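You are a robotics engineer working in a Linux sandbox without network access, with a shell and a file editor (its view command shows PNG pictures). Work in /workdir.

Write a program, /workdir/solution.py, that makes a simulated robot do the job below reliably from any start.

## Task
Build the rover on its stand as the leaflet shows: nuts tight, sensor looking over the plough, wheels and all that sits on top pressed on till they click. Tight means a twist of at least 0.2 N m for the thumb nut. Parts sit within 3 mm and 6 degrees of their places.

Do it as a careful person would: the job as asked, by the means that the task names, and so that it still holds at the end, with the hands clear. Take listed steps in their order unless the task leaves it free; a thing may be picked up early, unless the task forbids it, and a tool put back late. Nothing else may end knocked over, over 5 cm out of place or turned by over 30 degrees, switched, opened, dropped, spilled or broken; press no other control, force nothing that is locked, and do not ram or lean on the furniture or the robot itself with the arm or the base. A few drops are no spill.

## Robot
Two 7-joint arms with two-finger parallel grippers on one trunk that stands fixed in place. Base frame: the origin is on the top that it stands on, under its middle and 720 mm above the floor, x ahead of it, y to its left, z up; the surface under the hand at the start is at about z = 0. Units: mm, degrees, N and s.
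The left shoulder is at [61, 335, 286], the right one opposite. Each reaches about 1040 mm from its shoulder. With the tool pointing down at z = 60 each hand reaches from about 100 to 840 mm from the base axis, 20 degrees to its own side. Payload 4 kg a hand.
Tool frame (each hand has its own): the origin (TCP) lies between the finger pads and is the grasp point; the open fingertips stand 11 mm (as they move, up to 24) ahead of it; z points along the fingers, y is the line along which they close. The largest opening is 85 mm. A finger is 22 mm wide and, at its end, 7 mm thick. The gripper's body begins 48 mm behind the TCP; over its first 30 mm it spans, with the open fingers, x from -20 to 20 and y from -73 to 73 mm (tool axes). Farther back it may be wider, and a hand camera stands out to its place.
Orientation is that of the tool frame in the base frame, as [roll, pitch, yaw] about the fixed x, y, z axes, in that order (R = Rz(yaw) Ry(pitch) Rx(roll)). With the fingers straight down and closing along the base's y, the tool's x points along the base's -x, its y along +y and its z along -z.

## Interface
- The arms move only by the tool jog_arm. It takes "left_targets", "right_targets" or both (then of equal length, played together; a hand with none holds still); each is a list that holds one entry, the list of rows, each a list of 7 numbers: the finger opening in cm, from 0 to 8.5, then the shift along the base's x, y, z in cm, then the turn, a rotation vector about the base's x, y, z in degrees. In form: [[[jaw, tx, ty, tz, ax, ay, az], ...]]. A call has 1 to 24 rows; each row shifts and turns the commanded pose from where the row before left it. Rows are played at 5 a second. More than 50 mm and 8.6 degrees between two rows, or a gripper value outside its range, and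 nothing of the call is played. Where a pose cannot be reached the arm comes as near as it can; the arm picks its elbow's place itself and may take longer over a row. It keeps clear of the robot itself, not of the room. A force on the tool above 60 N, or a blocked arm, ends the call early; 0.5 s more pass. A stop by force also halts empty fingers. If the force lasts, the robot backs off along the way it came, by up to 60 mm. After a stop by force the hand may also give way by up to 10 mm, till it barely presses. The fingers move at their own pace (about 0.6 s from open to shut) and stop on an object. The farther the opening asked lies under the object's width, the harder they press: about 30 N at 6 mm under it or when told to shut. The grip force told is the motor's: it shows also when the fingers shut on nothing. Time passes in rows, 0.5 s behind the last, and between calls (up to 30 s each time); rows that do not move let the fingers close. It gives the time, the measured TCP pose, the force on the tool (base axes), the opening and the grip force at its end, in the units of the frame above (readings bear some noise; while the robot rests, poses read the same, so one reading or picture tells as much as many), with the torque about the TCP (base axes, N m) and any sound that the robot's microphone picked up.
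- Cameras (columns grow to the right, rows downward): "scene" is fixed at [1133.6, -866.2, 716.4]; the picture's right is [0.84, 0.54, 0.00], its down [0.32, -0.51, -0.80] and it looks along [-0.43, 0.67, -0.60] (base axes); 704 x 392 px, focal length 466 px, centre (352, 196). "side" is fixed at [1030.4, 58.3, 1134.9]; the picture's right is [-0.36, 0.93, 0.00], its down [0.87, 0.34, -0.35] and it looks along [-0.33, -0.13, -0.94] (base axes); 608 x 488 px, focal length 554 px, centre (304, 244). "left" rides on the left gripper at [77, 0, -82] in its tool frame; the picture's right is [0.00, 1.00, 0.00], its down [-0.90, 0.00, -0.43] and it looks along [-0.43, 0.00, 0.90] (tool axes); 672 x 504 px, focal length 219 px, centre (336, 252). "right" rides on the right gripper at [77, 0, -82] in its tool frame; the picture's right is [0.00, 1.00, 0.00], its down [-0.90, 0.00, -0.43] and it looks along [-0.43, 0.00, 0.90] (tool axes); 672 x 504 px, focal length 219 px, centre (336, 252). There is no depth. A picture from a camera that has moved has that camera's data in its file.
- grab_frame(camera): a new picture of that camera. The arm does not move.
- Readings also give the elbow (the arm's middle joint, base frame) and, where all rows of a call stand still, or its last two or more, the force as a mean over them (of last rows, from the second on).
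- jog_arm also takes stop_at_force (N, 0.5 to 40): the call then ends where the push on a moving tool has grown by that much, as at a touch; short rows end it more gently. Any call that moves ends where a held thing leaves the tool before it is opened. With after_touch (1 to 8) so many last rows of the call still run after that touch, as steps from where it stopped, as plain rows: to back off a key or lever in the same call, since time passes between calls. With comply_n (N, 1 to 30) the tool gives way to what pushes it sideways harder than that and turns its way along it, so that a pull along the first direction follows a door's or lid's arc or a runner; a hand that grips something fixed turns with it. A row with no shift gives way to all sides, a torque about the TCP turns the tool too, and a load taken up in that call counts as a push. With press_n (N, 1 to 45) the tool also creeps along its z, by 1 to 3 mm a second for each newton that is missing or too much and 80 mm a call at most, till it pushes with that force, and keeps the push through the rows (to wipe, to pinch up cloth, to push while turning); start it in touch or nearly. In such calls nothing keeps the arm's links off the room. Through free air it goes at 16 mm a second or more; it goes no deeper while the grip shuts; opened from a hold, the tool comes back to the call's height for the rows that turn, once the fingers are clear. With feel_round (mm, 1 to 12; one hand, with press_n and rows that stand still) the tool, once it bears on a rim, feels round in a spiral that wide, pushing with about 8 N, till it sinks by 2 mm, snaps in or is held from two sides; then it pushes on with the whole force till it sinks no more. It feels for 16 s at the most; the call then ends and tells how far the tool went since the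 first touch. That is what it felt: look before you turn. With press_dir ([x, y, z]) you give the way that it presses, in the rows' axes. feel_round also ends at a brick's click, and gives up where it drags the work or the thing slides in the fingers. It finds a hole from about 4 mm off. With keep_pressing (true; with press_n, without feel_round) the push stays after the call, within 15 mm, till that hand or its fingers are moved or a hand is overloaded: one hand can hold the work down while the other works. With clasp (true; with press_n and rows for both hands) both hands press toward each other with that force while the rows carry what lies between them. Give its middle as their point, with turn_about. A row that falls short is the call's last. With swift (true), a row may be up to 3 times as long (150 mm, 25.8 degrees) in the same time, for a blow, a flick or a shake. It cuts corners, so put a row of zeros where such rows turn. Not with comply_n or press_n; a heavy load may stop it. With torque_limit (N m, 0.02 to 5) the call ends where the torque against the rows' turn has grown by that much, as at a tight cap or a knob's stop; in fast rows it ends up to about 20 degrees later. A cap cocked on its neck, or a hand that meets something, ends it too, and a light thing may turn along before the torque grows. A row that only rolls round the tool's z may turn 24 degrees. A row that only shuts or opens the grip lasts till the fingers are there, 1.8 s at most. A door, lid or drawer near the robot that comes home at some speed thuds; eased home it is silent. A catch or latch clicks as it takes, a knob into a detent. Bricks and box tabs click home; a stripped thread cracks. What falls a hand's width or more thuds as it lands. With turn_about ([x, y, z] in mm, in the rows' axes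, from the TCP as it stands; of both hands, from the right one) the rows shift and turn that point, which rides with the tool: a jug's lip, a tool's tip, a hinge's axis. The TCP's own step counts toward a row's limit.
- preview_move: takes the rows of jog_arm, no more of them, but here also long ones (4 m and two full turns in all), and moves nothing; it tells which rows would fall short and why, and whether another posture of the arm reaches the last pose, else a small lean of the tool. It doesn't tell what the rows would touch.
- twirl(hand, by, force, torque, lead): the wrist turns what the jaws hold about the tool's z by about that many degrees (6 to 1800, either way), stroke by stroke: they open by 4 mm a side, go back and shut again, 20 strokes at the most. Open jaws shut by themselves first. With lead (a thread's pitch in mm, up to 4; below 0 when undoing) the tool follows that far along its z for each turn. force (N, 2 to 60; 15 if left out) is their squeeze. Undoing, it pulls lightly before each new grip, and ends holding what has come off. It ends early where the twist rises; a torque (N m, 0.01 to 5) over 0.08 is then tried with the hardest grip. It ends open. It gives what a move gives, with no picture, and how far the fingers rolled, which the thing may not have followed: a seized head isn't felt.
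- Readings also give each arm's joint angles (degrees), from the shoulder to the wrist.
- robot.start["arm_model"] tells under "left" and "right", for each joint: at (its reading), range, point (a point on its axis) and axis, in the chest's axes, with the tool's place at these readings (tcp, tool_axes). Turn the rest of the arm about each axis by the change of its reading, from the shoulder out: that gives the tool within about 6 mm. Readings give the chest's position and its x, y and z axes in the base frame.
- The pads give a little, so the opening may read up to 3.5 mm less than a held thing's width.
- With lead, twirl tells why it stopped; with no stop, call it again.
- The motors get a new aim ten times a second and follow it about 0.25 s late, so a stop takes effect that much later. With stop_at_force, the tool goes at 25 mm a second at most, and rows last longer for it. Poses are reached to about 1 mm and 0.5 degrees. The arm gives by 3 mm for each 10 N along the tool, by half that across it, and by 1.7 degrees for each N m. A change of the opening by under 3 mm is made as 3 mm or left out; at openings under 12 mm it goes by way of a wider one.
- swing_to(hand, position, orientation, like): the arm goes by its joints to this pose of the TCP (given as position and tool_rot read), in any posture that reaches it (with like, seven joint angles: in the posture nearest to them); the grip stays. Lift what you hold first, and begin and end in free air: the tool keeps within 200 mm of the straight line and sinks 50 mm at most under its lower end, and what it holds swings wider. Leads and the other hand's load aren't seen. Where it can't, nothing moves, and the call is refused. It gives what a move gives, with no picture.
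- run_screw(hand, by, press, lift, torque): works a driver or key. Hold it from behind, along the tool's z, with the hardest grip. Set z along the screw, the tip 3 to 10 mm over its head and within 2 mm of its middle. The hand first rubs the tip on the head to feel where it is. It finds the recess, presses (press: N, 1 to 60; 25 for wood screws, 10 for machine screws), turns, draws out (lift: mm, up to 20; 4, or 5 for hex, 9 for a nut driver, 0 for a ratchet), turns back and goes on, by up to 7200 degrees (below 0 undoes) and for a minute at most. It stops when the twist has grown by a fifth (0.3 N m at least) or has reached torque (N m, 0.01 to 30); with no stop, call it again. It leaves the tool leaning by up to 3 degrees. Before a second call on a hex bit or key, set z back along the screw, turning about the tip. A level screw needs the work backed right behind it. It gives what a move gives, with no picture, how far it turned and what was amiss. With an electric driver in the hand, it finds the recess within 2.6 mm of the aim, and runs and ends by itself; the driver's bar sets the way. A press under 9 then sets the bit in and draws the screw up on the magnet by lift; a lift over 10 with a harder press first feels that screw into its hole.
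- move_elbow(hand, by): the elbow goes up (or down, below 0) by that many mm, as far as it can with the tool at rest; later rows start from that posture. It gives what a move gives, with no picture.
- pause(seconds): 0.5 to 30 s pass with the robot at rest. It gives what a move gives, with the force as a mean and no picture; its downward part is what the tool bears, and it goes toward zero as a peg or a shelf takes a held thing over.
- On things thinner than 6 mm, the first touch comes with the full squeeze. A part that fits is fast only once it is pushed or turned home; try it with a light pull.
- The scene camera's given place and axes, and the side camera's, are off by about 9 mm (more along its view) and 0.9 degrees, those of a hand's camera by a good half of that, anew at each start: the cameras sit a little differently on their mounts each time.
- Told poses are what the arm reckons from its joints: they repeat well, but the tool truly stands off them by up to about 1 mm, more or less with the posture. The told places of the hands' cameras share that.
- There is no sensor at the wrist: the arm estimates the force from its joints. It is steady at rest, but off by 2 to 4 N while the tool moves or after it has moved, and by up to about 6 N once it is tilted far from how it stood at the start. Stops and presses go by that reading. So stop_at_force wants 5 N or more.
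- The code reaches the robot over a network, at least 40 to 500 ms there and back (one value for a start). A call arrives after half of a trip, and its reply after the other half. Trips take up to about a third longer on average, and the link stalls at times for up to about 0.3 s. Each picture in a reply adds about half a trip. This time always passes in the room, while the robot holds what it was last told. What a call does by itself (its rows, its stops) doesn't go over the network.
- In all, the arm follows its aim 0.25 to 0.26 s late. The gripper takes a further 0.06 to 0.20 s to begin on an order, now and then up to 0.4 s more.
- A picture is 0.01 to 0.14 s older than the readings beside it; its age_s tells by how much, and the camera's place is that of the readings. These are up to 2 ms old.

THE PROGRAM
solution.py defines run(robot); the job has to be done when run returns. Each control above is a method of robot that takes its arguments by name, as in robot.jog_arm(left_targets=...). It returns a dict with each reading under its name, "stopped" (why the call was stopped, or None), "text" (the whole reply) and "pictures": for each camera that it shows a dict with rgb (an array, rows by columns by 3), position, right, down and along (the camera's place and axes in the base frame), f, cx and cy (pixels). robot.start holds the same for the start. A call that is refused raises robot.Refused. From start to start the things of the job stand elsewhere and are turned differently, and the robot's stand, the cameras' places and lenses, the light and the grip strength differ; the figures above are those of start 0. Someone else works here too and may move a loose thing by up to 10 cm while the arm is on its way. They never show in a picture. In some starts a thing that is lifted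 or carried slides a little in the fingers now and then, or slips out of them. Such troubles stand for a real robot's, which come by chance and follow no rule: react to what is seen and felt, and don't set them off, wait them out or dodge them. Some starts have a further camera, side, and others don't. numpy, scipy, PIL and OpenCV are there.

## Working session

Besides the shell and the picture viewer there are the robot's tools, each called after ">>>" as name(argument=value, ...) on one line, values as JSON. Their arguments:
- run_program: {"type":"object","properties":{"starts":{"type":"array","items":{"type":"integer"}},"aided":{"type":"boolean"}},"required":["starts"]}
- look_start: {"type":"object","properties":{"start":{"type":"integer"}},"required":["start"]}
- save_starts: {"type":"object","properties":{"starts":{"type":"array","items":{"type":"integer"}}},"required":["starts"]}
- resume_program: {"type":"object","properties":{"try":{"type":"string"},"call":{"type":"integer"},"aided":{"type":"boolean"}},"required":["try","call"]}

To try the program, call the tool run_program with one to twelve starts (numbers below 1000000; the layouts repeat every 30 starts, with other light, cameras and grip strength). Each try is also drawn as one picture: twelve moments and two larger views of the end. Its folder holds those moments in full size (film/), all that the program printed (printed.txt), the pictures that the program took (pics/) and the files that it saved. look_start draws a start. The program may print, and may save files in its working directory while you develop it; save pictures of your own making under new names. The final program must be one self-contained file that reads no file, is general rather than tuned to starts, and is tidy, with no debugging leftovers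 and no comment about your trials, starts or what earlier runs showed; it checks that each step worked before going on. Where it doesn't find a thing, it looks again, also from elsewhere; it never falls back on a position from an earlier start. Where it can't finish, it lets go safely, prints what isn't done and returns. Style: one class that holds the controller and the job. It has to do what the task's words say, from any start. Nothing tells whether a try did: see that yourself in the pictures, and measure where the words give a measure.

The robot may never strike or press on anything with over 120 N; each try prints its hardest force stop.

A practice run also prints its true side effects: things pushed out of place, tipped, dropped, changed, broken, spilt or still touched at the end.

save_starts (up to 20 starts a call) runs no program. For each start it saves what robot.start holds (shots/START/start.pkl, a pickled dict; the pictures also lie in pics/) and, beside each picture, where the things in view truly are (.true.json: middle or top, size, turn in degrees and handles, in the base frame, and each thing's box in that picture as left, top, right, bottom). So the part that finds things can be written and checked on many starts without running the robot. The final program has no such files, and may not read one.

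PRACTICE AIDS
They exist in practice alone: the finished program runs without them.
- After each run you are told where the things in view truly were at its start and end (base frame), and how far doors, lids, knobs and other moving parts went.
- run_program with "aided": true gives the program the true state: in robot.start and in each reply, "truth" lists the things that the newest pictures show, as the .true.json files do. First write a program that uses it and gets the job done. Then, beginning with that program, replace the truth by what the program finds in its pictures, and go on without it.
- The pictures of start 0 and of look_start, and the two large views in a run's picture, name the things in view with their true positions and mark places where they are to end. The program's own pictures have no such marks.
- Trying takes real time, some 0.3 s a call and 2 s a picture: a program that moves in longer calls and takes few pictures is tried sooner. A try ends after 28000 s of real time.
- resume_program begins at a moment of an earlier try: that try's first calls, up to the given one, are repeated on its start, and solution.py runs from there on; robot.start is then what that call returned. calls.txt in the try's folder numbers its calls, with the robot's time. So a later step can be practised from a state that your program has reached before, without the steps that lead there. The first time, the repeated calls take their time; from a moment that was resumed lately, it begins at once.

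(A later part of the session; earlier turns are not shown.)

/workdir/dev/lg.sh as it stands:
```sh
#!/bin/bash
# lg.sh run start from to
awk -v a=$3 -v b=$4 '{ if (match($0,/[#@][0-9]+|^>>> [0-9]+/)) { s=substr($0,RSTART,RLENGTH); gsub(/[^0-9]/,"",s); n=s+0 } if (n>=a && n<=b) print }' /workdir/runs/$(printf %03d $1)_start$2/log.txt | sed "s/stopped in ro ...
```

>>> run_program(starts=[32,33,34,35,36,37,38])

```text
start 32: the program ran to its end; ended at 1764 s after 687 calls; force stops 0; side effects: none; picture: runs/020_start32/film.png
truly, at the start (base frame, mm): drive motor middle [686.0, -434.0, 16.0], turned -95.0 degrees; drive motor middle [626.0, -429.0, 16.0], turned -95.0 degrees; motor clamp middle [526.0, -543.0, 9.0], turned -87.0 degrees; drive motor middle [746.0, 97.0, 16.0], turned -115.0 degrees; drive motor middle [692.0, 122.0, 16.0], turned -115.0 degrees; motor clamp middle [599.0, 118.0, 9.0], turned 130.0 degrees; rover battery middle [827.0, -148.0, 13.0], turned -180.0 degrees; thumb nut middle [520.0, -315.0, 8.0], turned 17.0 degrees; thumb nut middle [767.0, -36.0, 8.0], turned 68.0 degrees; rover wheel middle [706.0, -323.0, 33.0], turned 74.0 degrees; rover wheel middle [733.0, 15.0, 33.0], turned 90.0 degrees; rover wheel middle [616.0, -297.0, 33.0], turned 74.0 degrees; rover wheel middle [639.0, 15.0, 33.0], turned 90.0 degrees; deck middle [472.0, -412.0, 8.0], turned -171.0 degrees; controller middle [800.0, 315.0, 12.0], turned -23.0 degrees; plough middle [487.0, 52.0, 20.0], turned -98.0 degrees
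truly, at the end (base frame, mm): drive motor middle [704.0, -192.0, 42.0], turned 149.0 degrees; drive motor middle [579.0, -192.0, 42.0], turned 92.0 degrees; motor clamp middle [580.0, -150.0, 54.0], turned -90.0 degrees; drive motor middle [704.0, -108.0, 42.0], turned -180.0 degrees; drive motor middle [580.0, -109.0, 42.0], turned -77.0 degrees; motor clamp middle [704.0, -150.0, 54.0], turned 89.0 degrees; rover battery middle [641.0, -150.0, 43.0], turned 90.0 degrees; thumb nut middle [580.0, -150.0, 70.0], turned 18.0 degrees; thumb nut middle [704.0, -150.0, 70.0], turned 72.0 degrees; rover wheel middle [704.0, -224.0, 42.0], turned 0.0 degrees; rover wheel middle [704.0, -76.0, 42.0], turned -180.0 degrees; rover wheel middle [579.0, -225.0, 42.0], turned 173.0 degrees; rover wheel middle [580.0, -76.0, 42.0], turned -1.0 degrees; deck middle [642.0, -150.0, 74.0], turned -90.0 degrees; controller middle [642.0, -150.0, 84.0], turned -90.0 degrees; plough middle [752.0, -150.0, 37.0], turned 90.0 degrees
Trying again: the fingers missed the controller.
The rover is built.
built 18 t 1764.2 real 1949 cpu 96 MB 466

start 33: the program ran to its end; ended at 1459 s after 647 calls; force stops 0; side effects: none; picture: runs/020_start33/film.png
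truly, at the start (base frame, mm): drive motor middle [814.0, -440.0, 16.0], turned -104.0 degrees; drive motor middle [756.0, -425.0, 16.0], turned -104.0 degrees; motor clamp middle [618.0, -507.0, 9.0], turned 98.0 degrees; drive motor middle [700.0, 57.0, 16.0], turned -84.0 degrees; drive motor middle [640.0, 50.0, 16.0], turned -84.0 degrees; motor clamp middle [782.0, 39.0, 9.0], turned 113.0 degrees; rover battery middle [480.0, -334.0, 13.0], turned -139.0 degrees; thumb nut middle [499.0, -498.0, 8.0], turned 145.0 degrees; thumb nut middle [442.0, -161.0, 8.0], turned -113.0 degrees; rover wheel middle [679.0, -360.0, 33.0], turned 94.0 degrees; rover wheel middle [674.0, -61.0, 33.0], turned 80.0 degrees; rover wheel middle [586.0, -367.0, 33.0], turned 94.0 degrees; rover wheel middle [581.0, -45.0, 33.0], turned 80.0 degrees; deck middle [367.0, -517.0, 8.0], turned -122.0 degrees; controller middle [797.0, -114.0, 12.0], turned -77.0 degrees; plough middle [510.0, 125.0, 21.0], turned 91.0 degrees
truly, at the end (base frame, mm): drive motor middle [653.0, -241.0, 42.0], turned 0.0 degrees; drive motor middle [529.0, -241.0, 42.0], turned 0.0 degrees; motor clamp middle [529.0, -199.0, 54.0], turned 89.0 degrees; drive motor middle [653.0, -159.0, 42.0], turned 180.0 degrees; drive motor middle [530.0, -157.0, 42.0], turned 83.0 degrees; motor clamp middle [653.0, -200.0, 54.0], turned 89.0 degrees; rover battery middle [592.0, -199.0, 43.0], turned 90.0 degrees; thumb nut middle [653.0, -200.0, 70.0], turned 145.0 degrees; thumb nut middle [529.0, -199.0, 70.0], turned -140.0 degrees; rover wheel middle [653.0, -274.0, 42.0], turned 178.0 degrees; rover wheel middle [530.0, -125.0, 42.0], turned 0.0 degrees; rover wheel middle [529.0, -274.0, 42.0],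 turned 180.0 degrees; rover wheel middle [653.0, -126.0, 42.0], turned -1.0 degrees; deck middle [591.0, -200.0, 74.0], turned -90.0 degrees; controller middle [591.0, -200.0, 84.0], turned -90.0 degrees; plough middle [701.0, -200.0, 37.0], turned 89.0 degrees
Trying again: the fingers missed the clamp.
The rover is built.
built 18 t 1458.6 real 1718 cpu 91 MB 424

start 34: the program ran to its end; ended at 1988 s after 829 calls; force stops 0; side effects: none; picture: runs/020_start34/film.png
truly, at the start (base frame, mm): drive motor middle [796.0, -61.0, 16.0], turned -74.0 degrees; drive motor middle [738.0, -78.0, 16.0], turned -74.0 degrees; motor clamp middle [579.0, -84.0, 9.0], turned 84.0 degrees; drive motor middle [671.0, 483.0, 16.0], turned -81.0 degrees; drive motor middle [612.0, 474.0, 16.0], turned -81.0 degrees; motor clamp middle [422.0, 150.0, 9.0], turned 95.0 degrees; rover battery middle [554.0, -234.0, 13.0], turned 167.0 degrees; thumb nut middle [643.0, -83.0, 8.0], turned 30.0 degrees; thumb nut middle [486.0, 124.0, 8.0], turned 142.0 degrees; rover wheel middle [669.0, 39.0, 33.0], turned 84.0 degrees; rover wheel middle [679.0, 336.0, 33.0], turned 90.0 degrees; rover wheel middle [576.0, 48.0, 33.0], turned 84.0 degrees; rover wheel middle [585.0, 336.0, 33.0], turned 90.0 degrees; deck middle [450.0, 7.0, 8.0], turned -75.0 degrees; controller middle [802.0, 455.0, 12.0], turned 176.0 degrees; plough middle [558.0, 637.0, 20.0], turned 67.0 degrees
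truly, at the end (base frame, mm): drive motor middle [654.0, 158.0, 42.0], turned 0.0 degrees; drive motor middle [529.0, 158.0, 42.0], turned 0.0 degrees; motor clamp middle [653.0, 200.0, 54.0], turned 89.0 degrees; drive motor middle [653.0, 241.0, 42.0], turned 124.0 degrees; drive motor middle [529.0, 241.0, 42.0], turned 124.0 degrees; motor clamp middle [529.0, 199.0, 54.0], turned 91.0 degrees; rover battery middle [592.0, 199.0, 43.0], turned -90.0 degrees; thumb nut middle [653.0, 200.0, 70.0], turned 65.0 degrees; thumb nut middle [529.0, 200.0, 70.0], turned 120.0 degrees; rover wheel middle [530.0, 125.0, 42.0], turned 0.0 degrees; rover wheel middle [653.0, 274.0, 42.0], turned 180.0 degrees; rover wheel middle [654.0, 125.0, 42.0], turned -180.0 degrees; rover wheel middle [529.0, 274.0, 42.0], turned -180.0 degrees; deck middle [591.0, 200.0, 74.0], turned -90.0 degrees; controller middle [591.0, 200.0, 84.0], turned 90.0 degrees; plough middle [702.0, 199.0, 37.0], turned 90.0 degrees
Trying again: the motor isn't where it was.
Trying again: the left hand met something on its way.
The rover is built.
built 18 t 1988.2 real 2149 cpu 113 MB 582

start 35: the program ran to its end; ended at 1754 s after 701 calls; force stops 0; side effects: none; picture: runs/020_start35/film.png
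truly, at the start (base frame, mm): drive motor middle [691.0, -414.0, 16.0], turned -94.0 degrees; drive motor middle [631.0, -411.0, 16.0], turned -94.0 degrees; motor clamp middle [518.0, -545.0, 9.0], turned -9.0 degrees; drive motor middle [685.0, 124.0, 16.0], turned -113.0 degrees; drive motor middle [630.0, 147.0, 16.0], turned -113.0 degrees; motor clamp middle [778.0, 231.0, 9.0], turned 132.0 degrees; rover battery middle [764.0, -552.0, 13.0], turned -147.0 degrees; thumb nut middle [619.0, -487.0, 8.0], turned 179.0 degrees; thumb nut middle [654.0, -288.0, 8.0], turned -9.0 degrees; rover wheel middle [868.0, -271.0, 33.0], turned 96.0 degrees; rover wheel middle [718.0, -8.0, 33.0], turned 87.0 degrees; rover wheel middle [774.0, -280.0, 33.0], turned 96.0 degrees; rover wheel middle [625.0, -3.0, 33.0], turned 87.0 degrees; deck middle [404.0, -478.0, 8.0], turned 76.0 degrees; controller middle [691.0, 348.0, 12.0], turned 120.0 degrees; plough middle [520.0, 92.0, 15.0], turned 41.0 degrees
truly, at the end (base frame, mm): drive motor middle [703.0, -192.0, 42.0], turned -103.0 degrees; drive motor middle [578.0, -191.0, 42.0], turned 158.0 degrees; motor clamp middle [579.0, -149.0, 54.0], turned 88.0 degrees; drive motor middle [580.0, -108.0, 42.0], turned 19.0 degrees; drive motor middle [704.0, -110.0, 42.0], turned 0.0 degrees; motor clamp middle [703.0, -151.0, 54.0], turned 90.0 degrees; rover battery middle [642.0, -150.0, 43.0], turned -91.0 degrees; thumb nut middle [703.0, -151.0, 70.0], turned -156.0 degrees; thumb nut middle [579.0, -149.0, 70.0], turned -6.0 degrees; rover wheel middle [704.0, -77.0, 42.0], turned 180.0 degrees; rover wheel middle [578.0, -224.0, 42.0], turned -1.0 degrees; rover wheel middle [702.0, -225.0, 42.0], turned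 -1.0 degrees; rover wheel middle [581.0, -75.0, 42.0], turned -2.0 degrees; deck middle [641.0, -150.0, 74.0], turned 89.0 degrees; controller middle [641.0, -150.0, 84.0], turned 89.0 degrees; plough middle [751.0, -152.0, 37.0], turned 89.0 degrees
Trying again: no plough is within reach.
Trying again: no plough is within reach.
Trying again: no plough is within reach.
The rover is built.
built 18 t 1753.4 real 2072 cpu 177 MB 500

start 36: the program ran to its end; ended at 1789 s after 765 calls; force stops 0; side effects: none; picture: runs/020_start36/film.png
truly, at the start (base frame, mm): drive motor middle [741.0, -565.0, 16.0], turned -111.0 degrees; drive motor middle [685.0, -544.0, 16.0], turned -111.0 degrees; motor clamp middle [473.0, -416.0, 9.0], turned 178.0 degrees; drive motor middle [806.0, 8.0, 16.0], turned -86.0 degrees; drive motor middle [746.0, 4.0, 16.0], turned -86.0 degrees; motor clamp middle [721.0, 171.0, 9.0], turned -169.0 degrees; rover battery middle [448.0, -680.0, 13.0], turned 112.0 degrees; thumb nut middle [382.0, -514.0, 8.0], turned -159.0 degrees; thumb nut middle [623.0, 204.0, 8.0], turned -96.0 degrees; rover wheel middle [747.0, -351.0, 33.0], turned 90.0 degrees; rover wheel middle [691.0, -124.0, 33.0], turned 80.0 degrees; rover wheel middle [653.0, -351.0, 33.0], turned 90.0 degrees; rover wheel middle [598.0, -107.0, 33.0], turned 80.0 degrees; deck middle [511.0, -553.0, 8.0], turned 24.0 degrees; controller middle [490.0, -121.0, 12.0], turned 94.0 degrees; plough middle [445.0, 40.0, 21.0], turned 82.0 degrees
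truly, at the end (base frame, mm): drive motor middle [530.0, -291.0, 42.0], turned 0.0 degrees; drive motor middle [653.0, -292.0, 42.0], turned 75.0 degrees; motor clamp middle [530.0, -250.0, 54.0], turned -91.0 degrees; drive motor middle [653.0, -209.0, 42.0], turned -180.0 degrees; drive motor middle [530.0, -209.0, 42.0], turned -180.0 degrees; motor clamp middle [654.0, -250.0, 54.0], turned 90.0 degrees; rover battery middle [592.0, -250.0, 43.0], turned 90.0 degrees; thumb nut middle [529.0, -250.0, 70.0], turned -69.0 degrees; thumb nut middle [653.0, -250.0, 70.0], turned 119.0 degrees; rover wheel middle [530.0, -177.0, 42.0], turned -180.0 degrees; rover wheel middle [530.0, -324.0, 42.0], turned 45.0 degrees; rover wheel middle [654.0, -324.0, 42.0], turned -180.0 degrees; rover wheel middle [653.0, -176.0, 42.0], turned 0.0 degrees; deck middle [591.0, -250.0, 74.0], turned 90.0 degrees; controller middle [591.0, -250.0, 84.0], turned 90.0 degrees; plough middle [702.0, -250.0, 37.0], turned 90.0 degrees
Trying again: the wheel isn't where it was.
Trying again: the wheel isn't where it was.
Trying again: the wheel isn't where it was.
Trying again: the controller isn't where it was.
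The rover is built.
built 18 t 1788.9 real 2068 cpu 216 MB 798

start 37: the program ran to its end; ended at 2072 s after 867 calls; force stops 0; side effects: none; picture: runs/020_start37/film.png
truly, at the start (base frame, mm): drive motor middle [719.0, -456.0, 16.0], turned -91.0 degrees; drive motor middle [659.0, -455.0, 16.0], turned -91.0 degrees; motor clamp middle [807.0, -424.0, 9.0], turned -171.0 degrees; drive motor middle [687.0, 99.0, 16.0], turned -91.0 degrees; drive motor middle [627.0, 101.0, 16.0], turned -91.0 degrees; motor clamp middle [539.0, 108.0, 9.0], turned 84.0 degrees; rover battery middle [555.0, -535.0, 13.0], turned -174.0 degrees; thumb nut middle [799.0, -104.0, 8.0], turned 107.0 degrees; thumb nut middle [423.0, -221.0, 8.0], turned -100.0 degrees; rover wheel middle [656.0, -271.0, 33.0], turned 91.0 degrees; rover wheel middle [657.0, 17.0, 33.0], turned 88.0 degrees; rover wheel middle [562.0, -272.0, 33.0], turned 91.0 degrees; rover wheel middle [563.0, 20.0, 33.0], turned 88.0 degrees; deck middle [415.0, -436.0, 8.0], turned -28.0 degrees; controller middle [496.0, 350.0, 12.0], turned 11.0 degrees; plough middle [519.0, -44.0, 17.0], turned 2.0 degrees
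truly, at the end (base frame, mm): drive motor middle [529.0, -191.0, 42.0], turned 81.0 degrees; drive motor middle [654.0, -192.0, 42.0], turned 84.0 degrees; motor clamp middle [653.0, -151.0, 54.0], turned -90.0 degrees; drive motor middle [653.0, -109.0, 42.0], turned -104.0 degrees; drive motor middle [530.0, -109.0, 42.0], turned -112.0 degrees; motor clamp middle [529.0, -150.0, 54.0], turned 90.0 degrees; rover battery middle [592.0, -151.0, 43.0], turned -90.0 degrees; thumb nut middle [654.0, -151.0, 70.0], turned 139.0 degrees; thumb nut middle [530.0, -150.0, 70.0], turned -100.0 degrees; rover wheel middle [654.0, -226.0, 42.0], turned 79.0 degrees; rover wheel middle [530.0, -76.0, 42.0], turned -1.0 degrees; rover wheel middle [529.0, -224.0, 42.0], turned 179.0 degrees; rover wheel middle [653.0, -77.0, 42.0], turned -1.0 degrees; deck middle [592.0, -150.0, 74.0], turned 90.0 degrees; controller middle [592.0, -150.0, 84.0], turned 90.0 degrees; plough middle [702.0, -151.0, 37.0], turned 90.0 degrees
Trying again: the clamp doesn't go into its seat.
Trying again: the wheel isn't where it was.
Trying again: the plough slipped out of the fingers.
Trying again: the plough slipped out of the fingers.
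The rover is built.
built 18 t 2071.6 real 2327 cpu 164 MB 769

start 38: the program ran to its end; ended at 1791 s after 794 calls; force stops 0; side effects: none; picture: runs/020_start38/film.png
truly, at the start (base frame, mm): drive motor middle [679.0, -452.0, 16.0], turned -82.0 degrees; drive motor middle [619.0, -459.0, 16.0], turned -82.0 degrees; motor clamp middle [508.0, -493.0, 9.0], turned -91.0 degrees; drive motor middle [615.0, 122.0, 16.0], turned -119.0 degrees; drive motor middle [563.0, 151.0, 16.0], turned -119.0 degrees; motor clamp middle [725.0, 328.0, 9.0], turned -92.0 degrees; rover battery middle [326.0, -479.0, 13.0], turned 119.0 degrees; thumb nut middle [764.0, -553.0, 8.0], turned 52.0 degrees; thumb nut middle [438.0, -250.0, 8.0], turned 94.0 degrees; rover wheel middle [573.0, -316.0, 33.0], turned 96.0 degrees; rover wheel middle [726.0, 29.0, 33.0], turned 111.0 degrees; rover wheel middle [479.0, -327.0, 33.0], turned 96.0 degrees; rover wheel middle [638.0, -4.0, 33.0], turned 111.0 degrees; deck middle [758.0, -301.0, 8.0], turned 95.0 degrees; controller middle [709.0, 212.0, 12.0], turned 53.0 degrees; plough middle [427.0, 50.0, 20.0], turned -100.0 degrees
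truly, at the end (base frame, mm): drive motor middle [528.0, -191.0, 42.0], turned 125.0 degrees; drive motor middle [653.0, -192.0, 42.0], turned 146.0 degrees; motor clamp middle [529.0, -150.0, 54.0], turned -91.0 degrees; drive motor middle [530.0, -108.0, 42.0], turned 36.0 degrees; drive motor middle [654.0, -109.0, 42.0], turned 17.0 degrees; motor clamp middle [653.0, -151.0, 54.0], turned -91.0 degrees; rover battery middle [592.0, -149.0, 43.0], turned 89.0 degrees; thumb nut middle [653.0, -151.0, 70.0], turned 124.0 degrees; thumb nut middle [529.0, -149.0, 70.0], turned 67.0 degrees; rover wheel middle [652.0, -225.0, 42.0], turned 179.0 degrees; rover wheel middle [654.0, -76.0, 42.0], turned 179.0 degrees; rover wheel middle [528.0, -224.0, 42.0], turned -1.0 degrees; rover wheel middle [530.0, -75.0, 42.0], turned 179.0 degrees; deck middle [591.0, -150.0, 74.0], turned 89.0 degrees; controller middle [591.0, -150.0, 84.0], turned -91.0 degrees; plough middle [701.0, -152.0, 37.0], turned 89.0 degrees
Trying again: the fingers missed the nut.
Trying again: the nut slipped out of the fingers.
Trying again: the mast slipped out of the fingers.
Trying again: the mast needs another grip to be pressed home.
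The rover is built.
built 18 t 1790.9 real 2024 cpu 131 MB 727
```

```bash
cd /workdir; python dev/sum.py 20
```

```text
== 020_start32 | 24mot | 51mot | 78mot | 114mot 19/12 | 142cla f | 169cla | 196nut low#210tttt | 230nut>T 24/24 | 250nuttttt | 283whe.........*. | 319whe......*. | 352whe......*. | 386sen>T 0/57 | 407whe......*. | 441bat 24/24 | 469dec.......*. | 502con 24/24
  514 fingers missed the controller. {R0 v4 controller 0.60 [778 401 11] r0+0} | 525con 24/24 f..........*. | 563plo 24/24 REF.....*. | 604sen 47/10 f........*. | 641mas slid#660 f.....*.
  686 The rover is built.
  686 built 18 t 1764.2 real 1949 cpu 96 MB 466
== 020_start33 | 24mot | 52mot | 79mot | 104mot | 143cla
  154 fingers missed the clamp. {R0 v4 clamp? 0.53 [ 623 -604 9] r0+0} {R1 v3 clamp 0.50 [ 623 -604 10] r0+0} | 172cla | 199cla 24/24 | 224nut low#239tttt | 259nut slid#276tttt | 293whe........*. | 325whe.........*. | 359whe.......*. | 392bat>T | 412whe.....*. | 445bat f | 473dec......*. | 505con 24/24.....*. | 537plo.....*. | 569sen f.....*. | 602mas slid#618 f.....*.
  647 The rover is built.
  647 built 18 t 1458.6 real 1718 cpu 91 MB 424
== 020_start34 | 24mot slid#40 | 64mot | 91mot f | 142mot>T 19/12
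  145 motor isn't where it was. {R0 v4 motor 0.44 [797 -61 16] r0+0} | 155mot 32/12 slid#171 f low#204 slid#207 low#210 f low#240 low#243 STOP#245 STOP#246
  246 left hand met something on its way. {R1 v4 motor 0.34 [654 166 59] r0+47} | 259mot 47/1 low#286 | 290cla | 315cla f | 343nut slid#358tttt | 378nut>T slid#394 | 399nut f slid#425tttt | 437whe......*. | 470whe slid#485......*. | 503whe.......*. | 537whe....*. | 568bat f | 597dec......*. | 630con slid#644.....*. | 661plo....*. | 692sen>T 24/40 {R2 v4 sensor 0.59 [ 421 -209 10] r2+0} | 724sen>T 12/21 | 744sen 47/10 REF f.....*. | 787mas f...*.
  828 The rover is built.
  828 built 18 t 1988.2 real 2149 cpu 113 MB 582
== 020_start35 | 24mot | 51mot | 82mot | 118mot 28/24 | 146cla f | 174cla>T | 195cla | 224nut low#239 low#242tttt | 259nut low#274 low#277tttt | 294whe f......*. | 329whe.........*. | 366whe.......*. | 400whe 32/12 REF f.....*. | 445bat | 472dec.......*. | 505con 24/24.......*.
  540 Trying again: no plough is within reach. {R0 v4 plough 0.60 [520 92 16] r3+6}
  550 Trying again: no plough is within reach. {R1 v4 plough 0.61 [520 92 15] r3+6}
  560 Trying again: no plough is within reach. {R2 v4 plough 0.68 [520 92 16] r0+3} | 570plo 39/22 f.....*. | 604sen>T 12/45 slid#620 | 625sen 33/24 f.....*. | 661mas f*
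  700 The rover is built.
  700 built 18 t 1753.4 real 2072 cpu 177 MB 500
== 020_start36 | 26mot | 53mot | 80mot 19/12 | 108mot 30/0 | 140cla | 166cla 24/24 slid#181 | 193nut slid#208 fttt | 228nut>T | 249nut low#266 low#269 low#274tttt | 283whe
  286 wheel isn't where it was. {R0 v4 wheel 0.50 [ 653 -351 33] r0+0} | 296whe f.......*. | 331whe.......*. | 365whe
  368 wheel isn't where it was. {R1 v4 wheel 0.58 [ 744 -311 14] r1+6} | 378whe
  381 wheel isn't where it was. {R2 v4} {R3 v12 wheel? 0.52 [ 691 -124 32] r0+0} {R4 v4 wheel 0.47 [ 690 -124 32] r0+0} | 426whe.....*. | 458con>T | 478whe>T slid#495 | 500whe>T 54/36 slid#516 | 522whe......*. | 556bat | 583dec.....*. | 615con
  619 controller isn't where it was. {R5 v4 controller 0.49 [420 189 12] r0+0} | 629con slid#644......*. | 662plo....*. | 693sen f.....*. | 727mas f.*.
  765 The rover is built.
  765 built 18 t 1788.9 real 2068 cpu 216 MB 798
== 020_start37 | 24mot slid#40 | 52mot | 84mot f low#132 | 136mot | 164cla | 192cla f f f
  241 clamp doesn't go into its seat. {R0 v4 clamp 0.54 [420 270 9] r0+0} | 260cla | 287nut ftttt | 320nut>T 24/24 | 340nut low#355 ftttt | 376whe slid#391 f....................... f............*. | 451whe........*. | 486whe
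  489 wheel isn't where it was. {R1 v4 wheel 0.54 [ 561 -277 33] r0+0} | 499whe......*. | 532plo>T 0/34 REF slid#557 | 563whe......*. | 599bat f | 628dec......*. | 660con.......*. | 695plo 36/12 STOP#710<thud>
  710 plough slipped. {R2 v4 plough 0.76 [409 223 13] r0+4} | 722plo 30/0
  734 plough slipped. STOP#735 {R3 v4 plough 0.63 [413 215 14] r3+2} | 747plo>D P {R4 v4 plough 0.71 [414 202 13] r0+4} | 764plo 30/0....*. | 794sen 24/24 f......*. | 828mas f*
  866 The rover is built.
  866 built 18 t 2071.6 real 2327 cpu 164 MB 769
== 020_start38 | 24mot slid#42 | 51mot | 86mot | 114mot | 142cla | 169cla | 197nut
  209 fingers missed the nut. {R0 v4 nut 0.68 [ 408 -338 7] r0+0} | 220nut low#234 low#237 low#242tttt | 254nut>T STOP#268<thud>
  268 nut slipped. {R1 v4 nut 0.63 [ 768 -480 8] r0+0} | 278nut>T low#293 | 298nut low#314 low#317 low#321tttt | 333whe.......*. | 367whe.....*. | 400whe f......*. | 434whe......*. | 467bat slid#482 | 494dec.....*. | 526con.......*. | 561plo f* | 589sen>T 12/45 {R2 v4 sensor 0.66 [533 40 10] r2+0} | 620sen>T 12/21 | 640sen 40/17 f.....*. | 675mas STOP#690<thud>
  690 mast slipped. {R3 v4 mast 0.71 [480 -13 5] r1+1} | 700mas>T | 718mas 61/33 REF f
  750 mast needs another grip to be pressed home. | 751mas slid#770 f...*.
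  793 The rover is built.
  793 built 18 t 1790.9 real 2024 cpu 131 MB 727
```

View /workdir/runs/020_start38/film.png

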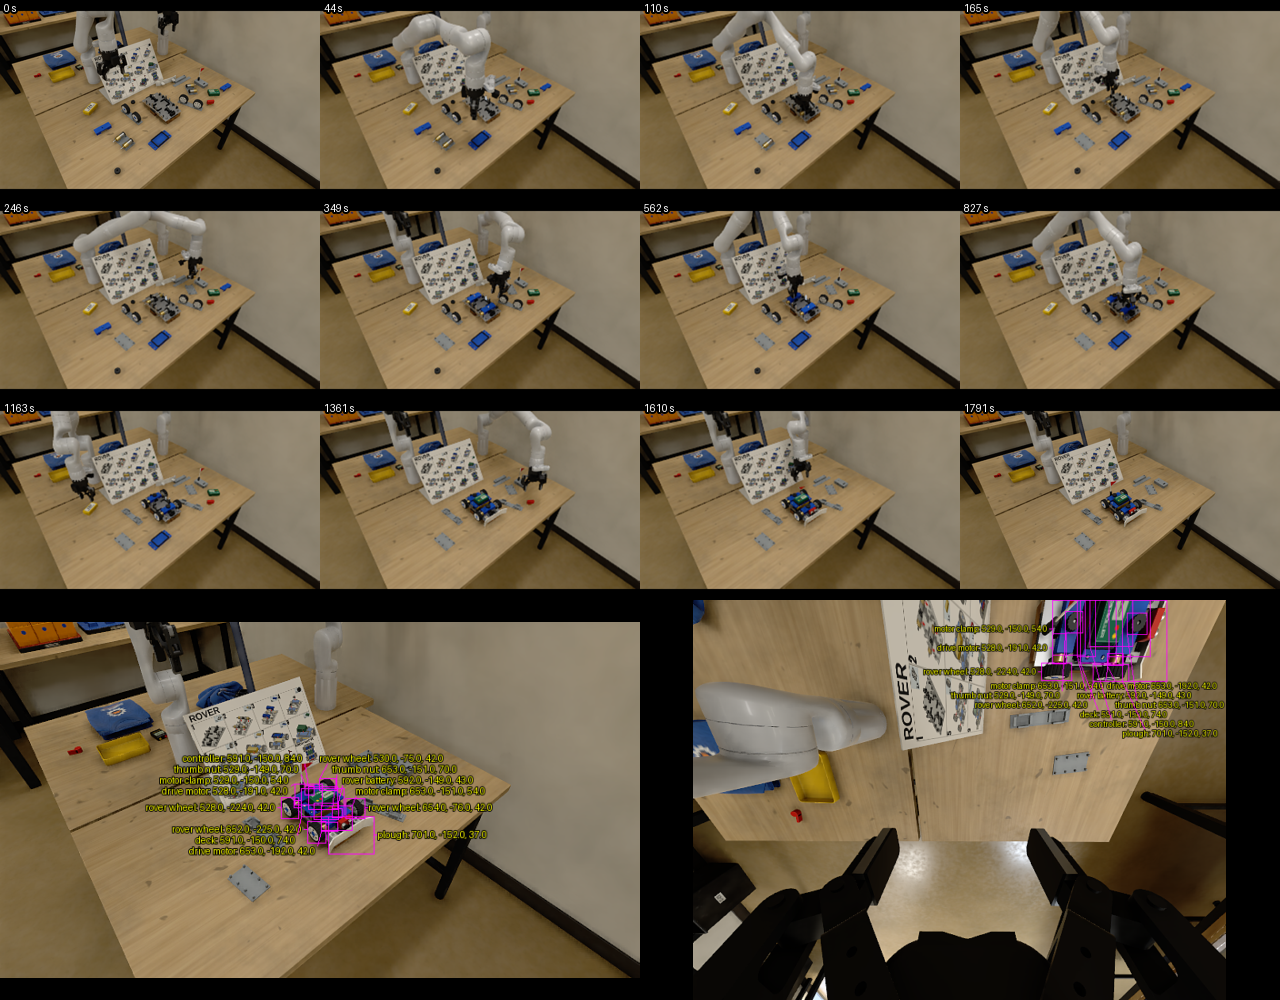

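```bash
cd /workdir; dev/lg.sh 20 34 88 290 190
```

```text
is_seated #91 motor 0.52 [-0.1 -0.4 0.3|0.9 0 0.8] 
@91 t200.1 motor: motor from [735.8 -67.7  16.1] to [529.  168.1  42.3] right cost 8 lean 15/0 w25 open 41/35 r0+0 SEAT
approach #95 motor 0.48 [0.8 -0.1 0|-0.1 0 -0.4] 
ld #107 motor 0.51 [-0.6 1.0 0.1|0 -0.8 0] 
rover #107 0.44 [0.3 -0.1 0|0 0 0]
ld #110 motor 0.57 [-0.3 -0.2 0|0 -0.7 -0.1] 
rover #110 0.46 [0.3 -0.1 -0.2|0 0 0]
#112 t237.1 {stop: 6} off [0.9 0.5 16.1|-0.1 0.2 0] F [0.3, -2.5, 1.0] w 24.7  force
#116 t242.8 {stop: 6} off [1.3 0.7 16.3|-0.3 -0.1 0] F [-0.5, -1.9, -0.1] w 24.7  force
#120 t248.6 {stop: 6} off [0.9 1.6 16.3|0 -0.3 0] F [-1.1, -2.9, 1.9] w 24.7  force
#124 t254.3 {stop: 6} off [0.4 2.1 16.2|-0.1 0.1 0] F [0.5, -3.5, 0.6] w 24.7  force
#128 t259.9 {stop: 6} off [0.7 2.5 16.2|0 -0.3 0] F [0.3, -3.7, 0.2] w 24.7  force
#132 t265.6 {stop: 6} off [2.1 2.4 16.1|0 -0.2 -0.3] F [-0.8, -4.7, -0.3] w 24.7  force
#136 t271.0 {stop: 6} off [0.7 2.8 16.2|-0.5 0.3 0.1] F [-2.7, -2.8, -0.3] w 24.7  force
#137 t285.7 {press_n: 12, feel_round: 3} off [-0.7 0.5 -1.3|-1.0 -0.5 -0.3] F [1.7, -0.3, 2.0] w 24.7  it sank and bears  
ld #138 motor 0.41 [0 0 0|0 -0.2 0.2] 
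rover #138 0.47 [0.1 0.3 -0.1|0.1 0 -0.5]
is_seated #142 motor 0.45 [-0.2 0.8 -0.2|-0.8 -0.1 0.6] 
@142 t291.0 motor: motor from [793.5 -51.1  16. ] to [ 480.  -129.6   12.2] right cost 12 lean 19/12 w25 open 35/41 r0+0 TABLE
approach #145 motor 0.35 [-3.1 -0.7 0|0 0 -0.2] 
>>> 145 Trying again: the motor isnt where it was.
review #155 R0 v4 6s: motor 0.44 [797 -61  16] r0+0
@155 t327.3 motor: motor from [794.1 -51.3  16.4] to [653.  168.   42.3] left cost 23 lean 32/12 w25 open 31/41 r0+0 SEAT
approach #159 motor 0.37 [-0.7 -1.4 0|0 0 -3.3] 
ld #171 motor 0.25 [1.5 0.6 0.1|0 -0.5 0.2] 
rover #171 0.47 [0.9 0 -0.1|0 -0.1 -0.8]
ld #174 motor 0.43 [-0.2 0.2 0|0 -0.1 0] 
rover #174 0.41 [0.9 0.3 0|0 -0.1 -0.9]
#178 t392.2 {stop: 6} off [0.4 -0.6 15.8|0.4 0.1 -0.8] F [0.9, 0.5, 1.8] w 24.7  force
#182 t397.9 {stop: 6} off [1.1 -0.4 16.1|-0.1 -0.1 -1.0] F [2.8, -1.3, 0.5] w 24.7  force
#186 t403.6 {stop: 6} off [0.9 0.2 16.0|0.1 -0.5 -0.9] F [0.3, -2.3, 1.7] w 24.7  force
#190 t409.6 {stop: 6} off [1.8 0.3 16.0|0.1 -0.5 -0.6] F [0.4, -0.9, 2.6] w 24.7  force
#194 t415.4 {stop: 6} off [0.9 0.6 16.1|-0.2 -0.2 -1.0] F [1.2, -1.5, 1.5] w 24.7  force
#198 t420.6 {stop: 6} off [0.6 1.0 18.9|0 -0.3 -0.9] F [1.1, -1.1, -0.3] w 24.7  force
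#202 t426.3 {stop: 6} off [1.3 0.9 16.7|-0.2 -0.4 -0.6] F [-0.2, -0.9, 1.1] w 24.7  force
#203 t431.2 {press_n: 12, feel_round: 3} off [1.6 -2.3 8.7|1.2 -0.4 -0.3] F [1.4, 0.2, 3.2] w 24.7  it sank and bears   
ld #204 motor 0.24 [-3.2 -0.1 -0.2|0 1.7 0] 
rover #204 0.41 [1.6 0.5 0|0 -0.1 0.1]
ld #207 motor 0.26 [-0.3 -0.6 -0.1|0 0.2 -0.1] 
rover #207 0.44 [1.5 0.4 0|0 -0.1 0.1]
ld #210 motor 0.31 [-0.5 0.1 0|0 0 0] 
rover #210 0.40 [1.3 0.5 0.1|-0.1 0 0.2]
#214 t445.0 {stop: 6} off [1.2 -0.5 15.3|0 -0.2 0.3] F [1.1, -1.1, 1.5] w 24.7  force
#218 t450.6 {stop: 6} off [2.0 0.3 17.0|-0.2 -0.2 0.2] F [1.5, 0.1, 0.4] w 24.7  force
#222 t456.4 {stop: 6} off [1.1 0.2 15.0|0 -0.5 0] F [0.9, -3.4, 0.6] w 24.7  force
#226 t462.6 {stop: 6} off [2.1 0.3 15.0|-0.2 -0.2 0.1] F [2.1, -1.8, 0] w 24.7  force
#230 t468.8 {stop: 6} off [1.4 0 14.8|0 0 -0.2] F [2.5, 0.6, 0.8] w 24.7  force
#234 t473.9 {stop: 6} off [1.9 0 20.2|-0.1 -0.4 0.1] F [1.9, -0.8, -1.0] w 24.7  force
#238 t479.6 {stop: 6} off [1.5 0.3 14.6|0 0.1 0.2] F [1.1, -0.4, 1.5] w 24.7  force
#239 t488.1 {press_n: 12, feel_round: 3} off [0.2 -0.1 14.8|-0.8 -1.8 -0.1] F [0.4, -0.5, 1.4] w 24.7  it sank and bears   
ld #240 motor 0.24 [-2.3 -0.1 -0.1|0 0.9 0] 
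rover #240 0.38 [0.9 0.7 0.2|0 0 0.3]
ld #243 motor 0.21 [0.2 -0.1 0|0 -0.1 0] 
rover #243 0.41 [0.8 0.5 0.1|0 -0.1 0.3]
#245 t495.2 {stop: 9} off [1.6 -0.7 31.8|-0.1 -0.2 0.3] F [0.7, -1.9, 2.2] w 24.7  force
#246 t496.9 {stop: 9} off [1.6 -0.4 31.9|-0.1 -0.2 0.2] F [1.3, -2.8, 2.2] w 24.7  force
>>> 246 Trying again: the left hand met something on its way.
#248 t502.9 {stop: 5} off [1.9 -0.2 31.7|-0.1 -0.1 0.3] F [1.3, -3.5, 2.2] w 24.7  force
review #259 R1 v4 5s: motor 0.34 [654 166  59] r0+47
@259 t535.9 motor: motor from [654.4 172.6  66. ] to [653.  168.   42.3] left cost 17 lean 47/1 w25 open 41/35 r0+0 SEAT
approach #263 motor 0.53 [0.8 0.5 0|-0.1 0 0.7] 
ld #274 motor 0.45 [-1.1 0.4 -0.2|0 -1.0 0] 
rover #274 0.46 [0.8 0.8 0.1|0 -0.1 0.3]
ld #277 motor 0.49 [-0.4 0.4 0|0 -0.4 0] 
rover #277 0.43 [0.8 0.4 0|0 -0.1 0.4]
#281 t577.2 {stop: 6} off [1.1 0.4 17.4|-0.3 -0.1 0.4] F [-0.4, 0.6, 3.5] w 24.7  force
#285 t584.6 {stop: 6} off [0.8 -0.4 0.1|-0.3 0.2 0.4] F [0.4, 0.7, 3.5] w 24.7  force
ld #286 motor 0.23 [0.5 -0.4 0|0 0.4 0] 
rover #286 0.45 [0.7 0.6 0.2|0 -0.1 0.3]
is_seated #290 motor 0.45 [0.2 0.2 -0.1|-0.4 0 0] 
@290 t590.1 clamp: clamp from [421.9 149.9   0.6] to [529.1 200.3  45. ] left cost 3 lean 0/0 w34 open 50/50 r0+0 SEAT
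```

```bash
cd /workdir; dev/lg.sh 20 37 190 290 190; cat src/s2_parts.py | sed -n 95,199p
```

```text
is_seated #192 clamp 0.65 [0 0.3 -1.2|1.0 0.3 0.1] 
@192 t340.7 clamp: clamp from [ 807.1 -424.8   -0.9] to [ 653.6 -149.4   45. ] right cost 9 lean 12/12 w34 open 50/50 r0+0 SEAT
approach #195 clamp 0.69 [-0.4 -1.4 0|0 -0.2 -0.1] 
ld #206 clamp 0.53 [-1.6 -0.9 -0.3|-0.1 -0.1 -0.2] 
rover #206 0.46 [-0.5 -3.1 0.5|0 0 0.2]
ld #209 clamp 0.57 [1.7 0.7 -0.1|-0.1 -0.3 -0.3] 
rover #209 0.44 [-1.3 -2.9 0.3|0.1 0.1 0.1]
#213 t375.3 {stop: 6} off [-1.3 -1.8 4.8|0.3 -0.1 0.2] F [0.1, 3.3, -0.4] w 34.0  force
#214 t393.0 {press_n: 12, feel_round: 3} off [0.4 0 -1.8|-0.3 1.1 -0.4] F [-6.9, -2.9, 8.2] w 34.0 None  
ld #215 clamp 0.65 [-0.7 0 -0.3|0 -1.7 0] 
rover #215 0.44 [-0.2 -2.3 0.5|0 0.1 0.1]
ld #218 clamp 0.54 [0.2 0.1 -0.1|-0.1 0.3 -0.1] 
rover #218 0.43 [-0.1 -2.0 0.5|0.1 0.1 0.1]
ld #221 clamp 0.57 [0.5 -0.4 0|-0.1 0.3 0] 
rover #221 0.46 [0 -2.0 0.1|0 0.1 0.2]
#226 t415.1 {press_n: 12, feel_round: 3} off [0.3 0.7 -1.5|-0.3 0.5 0.4] F [-1.1, 2.0, -0.2] w 34.0  it sank and bears  
ld #227 clamp 0.65 [-0.2 0.2 -0.1|0.1 -1.2 0.2] 
rover #227 0.45 [-0.2 -1.9 0.2|0 0.1 0.1]
ld #230 clamp 0.53 [-0.1 0.4 -0.1|0 0.1 -0.1] 
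rover #230 0.46 [-0.4 -2.0 0.2|0 0.1 0.2]
ld #233 clamp 0.52 [0.1 0 -0.1|-0.1 0.1 0] 
rover #233 0.46 [-0.3 -2.1 0.4|0 0.1 0.1]
#237 t428.5 {stop: 6} off [0 -1.0 6.1|0.2 -0.2 -0.1] F [-0.2, 3.8, -3.0] w 34.0  force
#238 t446.3 {press_n: 12, feel_round: 3} off [-1.2 0.9 -1.7|-0.2 -0.8 -0.7] F [0.3, -0.2, 7.4] w 34.0 None  
ld #239 clamp 0.69 [-0.5 -0.2 -0.2|0 -1.3 0.1] 
rover #239 0.43 [-1.1 -2.1 0.5|0 0 0.3]
>>> 241 Trying again: the clamp doesnt go into its seat.
ld #244 clamp 0.62 [-0.4 0.2 -0.1|0 0.8 0.1] 
review #260 R0 v4 5s: clamp 0.54 [420 270   9] r0+0
@260 t501.5 clamp: clamp from [420.4 269.9  -0. ] to [ 653.6 -149.4   45. ] right cost 6 lean 12/12 w34 open 50/50 r0+0 SEAT
approach #264 clamp 0.83 [-0.4 -2.0 0|0 0 0] 
ld #275 clamp 0.62 [-0.5 0.1 0.4|0 -0.1 0.1] 
rover #275 0.51 [-1.6 -1.3 0.3|0.1 -0.1 0.3]
ld #278 clamp 0.69 [-0.5 -0.3 0.2|0 -0.4 0.2] 
rover #278 0.51 [-1.9 -1.5 0.3|0.1 0.1 0.3]
ld #283 clamp 0.75 [0 0 0.1|0 0.1 0.1] 
rover #283 0.49 [-2.0 -1.4 0.2|0.2 0.2 0.3]
is_seated #287 clamp 0.76 [0 0.4 -0.7|-0.3 0.2 -0.3] 
@287 t557.5 nut: nut from [ 422.5 -221.6   -0.5] to [ 529.6 -149.4   63. ] right cost 1 lean 0/0 w28 open 44/44 r0+0 SEAT
approach #290 nut 0.66 [-0.1 -0.1 0|0 0 0] 

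def hold(at, width, bite, cost=0, skews=(0,), **closing):
    """A place to grip a part: the fingers close along the x of a frame there.

    The fingertips reach past that place by the bite. Fingers that come askew by one of the
    skews turn a part that lies lengthwise square to themselves as they close.
    """
    return Record(frame=pose(at, **closing), width=width, bite=bite, cost=cost, skews=skews)


def part(seats, entry, holds, rests, alike=(UPRIGHT,), way=-UP, clicks=True, lifts=(),
         marked=False, slack=0, tipping=None, ledge=None, swivels=()):
    """How a kind of part is handled.

    seats: its poses on the chassis.
    way, entry: the direction in its own frame and the length of the move that puts it there.
    rests: the ways in which it can lie, the handiest first.
    tipping: by a rest's number, attitudes from which it tips into that rest.
    lifts: how far off the table it may also stand upright, as in a rack.
    alike: the turns that leave it the same; marked: those turns change its look.
    slack: how far over its seat a push leaves it.
    ledge: caught farther than this over its seat, it is off toward its -y, else toward its +y.
    swivels: other headings in which it can stand loosely in its seat.
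    """
    return Record(seats=seats, entry=entry, holds=holds, rests=rests, alike=np.array(alike),
                  way=np.array(way, float), clicks=clicks, lifts=lifts, marked=marked,
                  slack=slack, tipping=tipping or {}, ledge=ledge, swivels=list(swivels))


def on_axles(y):
    return [pose((62 * s, y * t, 42.3), z=90 - 90 * t) for s, t in product(SIDES, SIDES)]


# In the order of the leaflet's steps.
PARTS = {
    "motor": part(on_axles(32.2), 18,
                  [hold((0, y, 0), 25, bite, abs(y) / 3 + 9 - bite)
                   for y in (0, -8, 8) for bite in (9, 5)],
                  [UPRIGHT, ON_END], turns("y", 24), clicks=False, lifts=[4], ledge=16.5),
    "clamp": part([pose((62 * s, 0, 45)) for s in SIDES], 20,
                  [hold((0, y, 14), 34, 9, abs(y) / 8, (0,) if y else ASKEW)
                   for y in (0, -22, 22, -38, 38)]
                  + [hold((8, 30 * s, 9), 18, 9, 8, y=90) for s in SIDES],
                  [UPRIGHT, ON_END, ON_SIDE, OVER], turns("z", 2), clicks=False,
                  tipping={0: [pose(y=40), pose(x=64)]}),
    "nut": part([pose((62 * s, 0, 63)) for s in SIDES], 12, [hold((0, 0, 10), 28, 5.5)],
                [UPRIGHT, pose(y=37), ON_SIDE, OVER], turns("z", 12), clicks=False, slack=6),
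    "wheel": part(on_axles(73.9), 15, [hold((0, 3, 0), 57.6, 11), hold((0, 3, 0), 57.6, 5, 3)],
                  [UPRIGHT, ON_END, pose(x=-90)], turns("y", 24), way=(0, -1, 0), lifts=[4.5]),
    "battery": part([pose((0, 0, 30.6))], 12,
                    [hold((0, y, 20), 44, bite, abs(y) / 5 + (7 - bite) / 2)
                     for y in (0, -28, 28) for bite in (6, 3.5)]
                    + [hold((0, 0, 16), 44, 8, 1, ASKEW), hold((8, 0, 13), 26, 4, 8, y=90)],
                    [UPRIGHT, ON_END, ON_SIDE, OVER], turns("z", 2), clicks=False,
                    tipping={0: [pose(y=45), pose(x=64)]}),
    "deck": part([pose((0, 0, 66.4))], 7,
                 [hold((0, y, 8), 55, 5, abs(y) / 8, (0,) if y else ASKEW)
                  for y in (0, -22, 22, -45, 45)] + [hold((18, 0, 7), 14, 4, 8, y=90)],
                 [UPRIGHT, pose(y=86), OVER], turns("z", 2),
                 tipping={0: [pose(y=45), pose(x=64), pose(x=78)]}),
    "controller": part([pose((0, 0, 72.3))], 8,
                       [hold((0, y, 17), 46, 6, abs(y) / 6, (0,) if y else ASKEW)
                        for y in (0, -22, 22)]
                       + [hold((0, 0, 17), 72, 6, 4, z=90), hold((8, 0, 12), 24, 4, 8, y=90)],
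                       [UPRIGHT, ON_END, ON_SIDE, OVER], turns("z", 2), marked=True,
                       tipping={0: [pose(y=45)]}),
    "plough": part([pose((116.9, 0, 19.7))], 12,
                   [hold((0, 0, 27), 4, 8), hold((0, 0, 31), 4, 3.4, 1),
                    hold((0, 0, 17.2), 34.4, 6, 10, y=90)]
                   + [hold((0, 27 * s, 29), 4, 5, 6) for s in SIDES]
                   + [hold((-16, 44 * s, 19), 18, 7, 10, z=90) for s in SIDES],
                   [pose(y=angle) for angle in (-34, -90, 90, -154)], lifts=[0, 3.5],
                   tipping={0: [UPRIGHT, pose(y=-65)], 2: [pose(y=145)]}),
    "sensor": part([pose((98.1, 0, 35.2))], 16,
                   [hold((0, 0, 27), 44, 7, z=90), hold((3.6, 0, 29), 20.6, 6, 3)],
                   [pose(y=57), pose(y=-90), ON_SIDE, ON_END, pose(x=-90), pose(y=153), OVER],
                   lifts=[0], tipping={0: [pose(y=33), pose(y=10)]}),
    "mast": part([pose((-98.1, 0, 27))], 18,
                 [hold((0, 0, 72), 4, 11), hold((0, 0, 39), 13.6, 8, 1),
                  hold((0, 0, 39), 13.6, 8, 2, z=90), hold((0, 0, 72), 4, 11, 4, z=90)],
                 [pose(y=94), pose(y=-94)], lifts=[8], swivels=turns("z", 12)[1:]),
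}


def fingertip(opening):
    """How far the fingertips stand ahead of the TCP."""
    return np.sqrt(57.15 ** 2 - (opening / 2 - 5.7) ** 2) - 32.9


@lru_cache(maxsize=None)
def gripper(opening):
    """The hand with its camera and wrist, in the tool frame."""
    y, tip = opening / 2, fingertip(opening)
    prisms = [rod(ANY, 46, (-310, -80)), box(ANY, (30, 104), 27, (-150, -70)),
              prism(ANY, [(-48, -16), (-48, 16), (-80, 40), (-80, -40)], 38, axis=1)]
    for s in SIDES:
        pad = [(y, tip), (y + 7, tip), (y + 8, tip - 38), (y, tip - 38)]
        back = [(y + 7, tip - 4), (y + 14, tip - 4), (y + 18, tip - 30), (y + 7, tip - 30)]
        knuckle = [(y + 7, tip - 14), (y + 14, tip - 16), (y + 31, tip - 48), (y + 2, tip - 48)]
        links = [(y + 3, tip - 42), (y + 31, tip - 50), (max(y + 31, 63), tip - 100), (10, -78)]
        prisms += [prism(ANY, np.array(section) * [s, 1], half, axis=0)
                   for section, half in ((pad, 11), (back, 7.5), (knuckle, 13), (links, 20))]
    return bulk_of(prisms)
```

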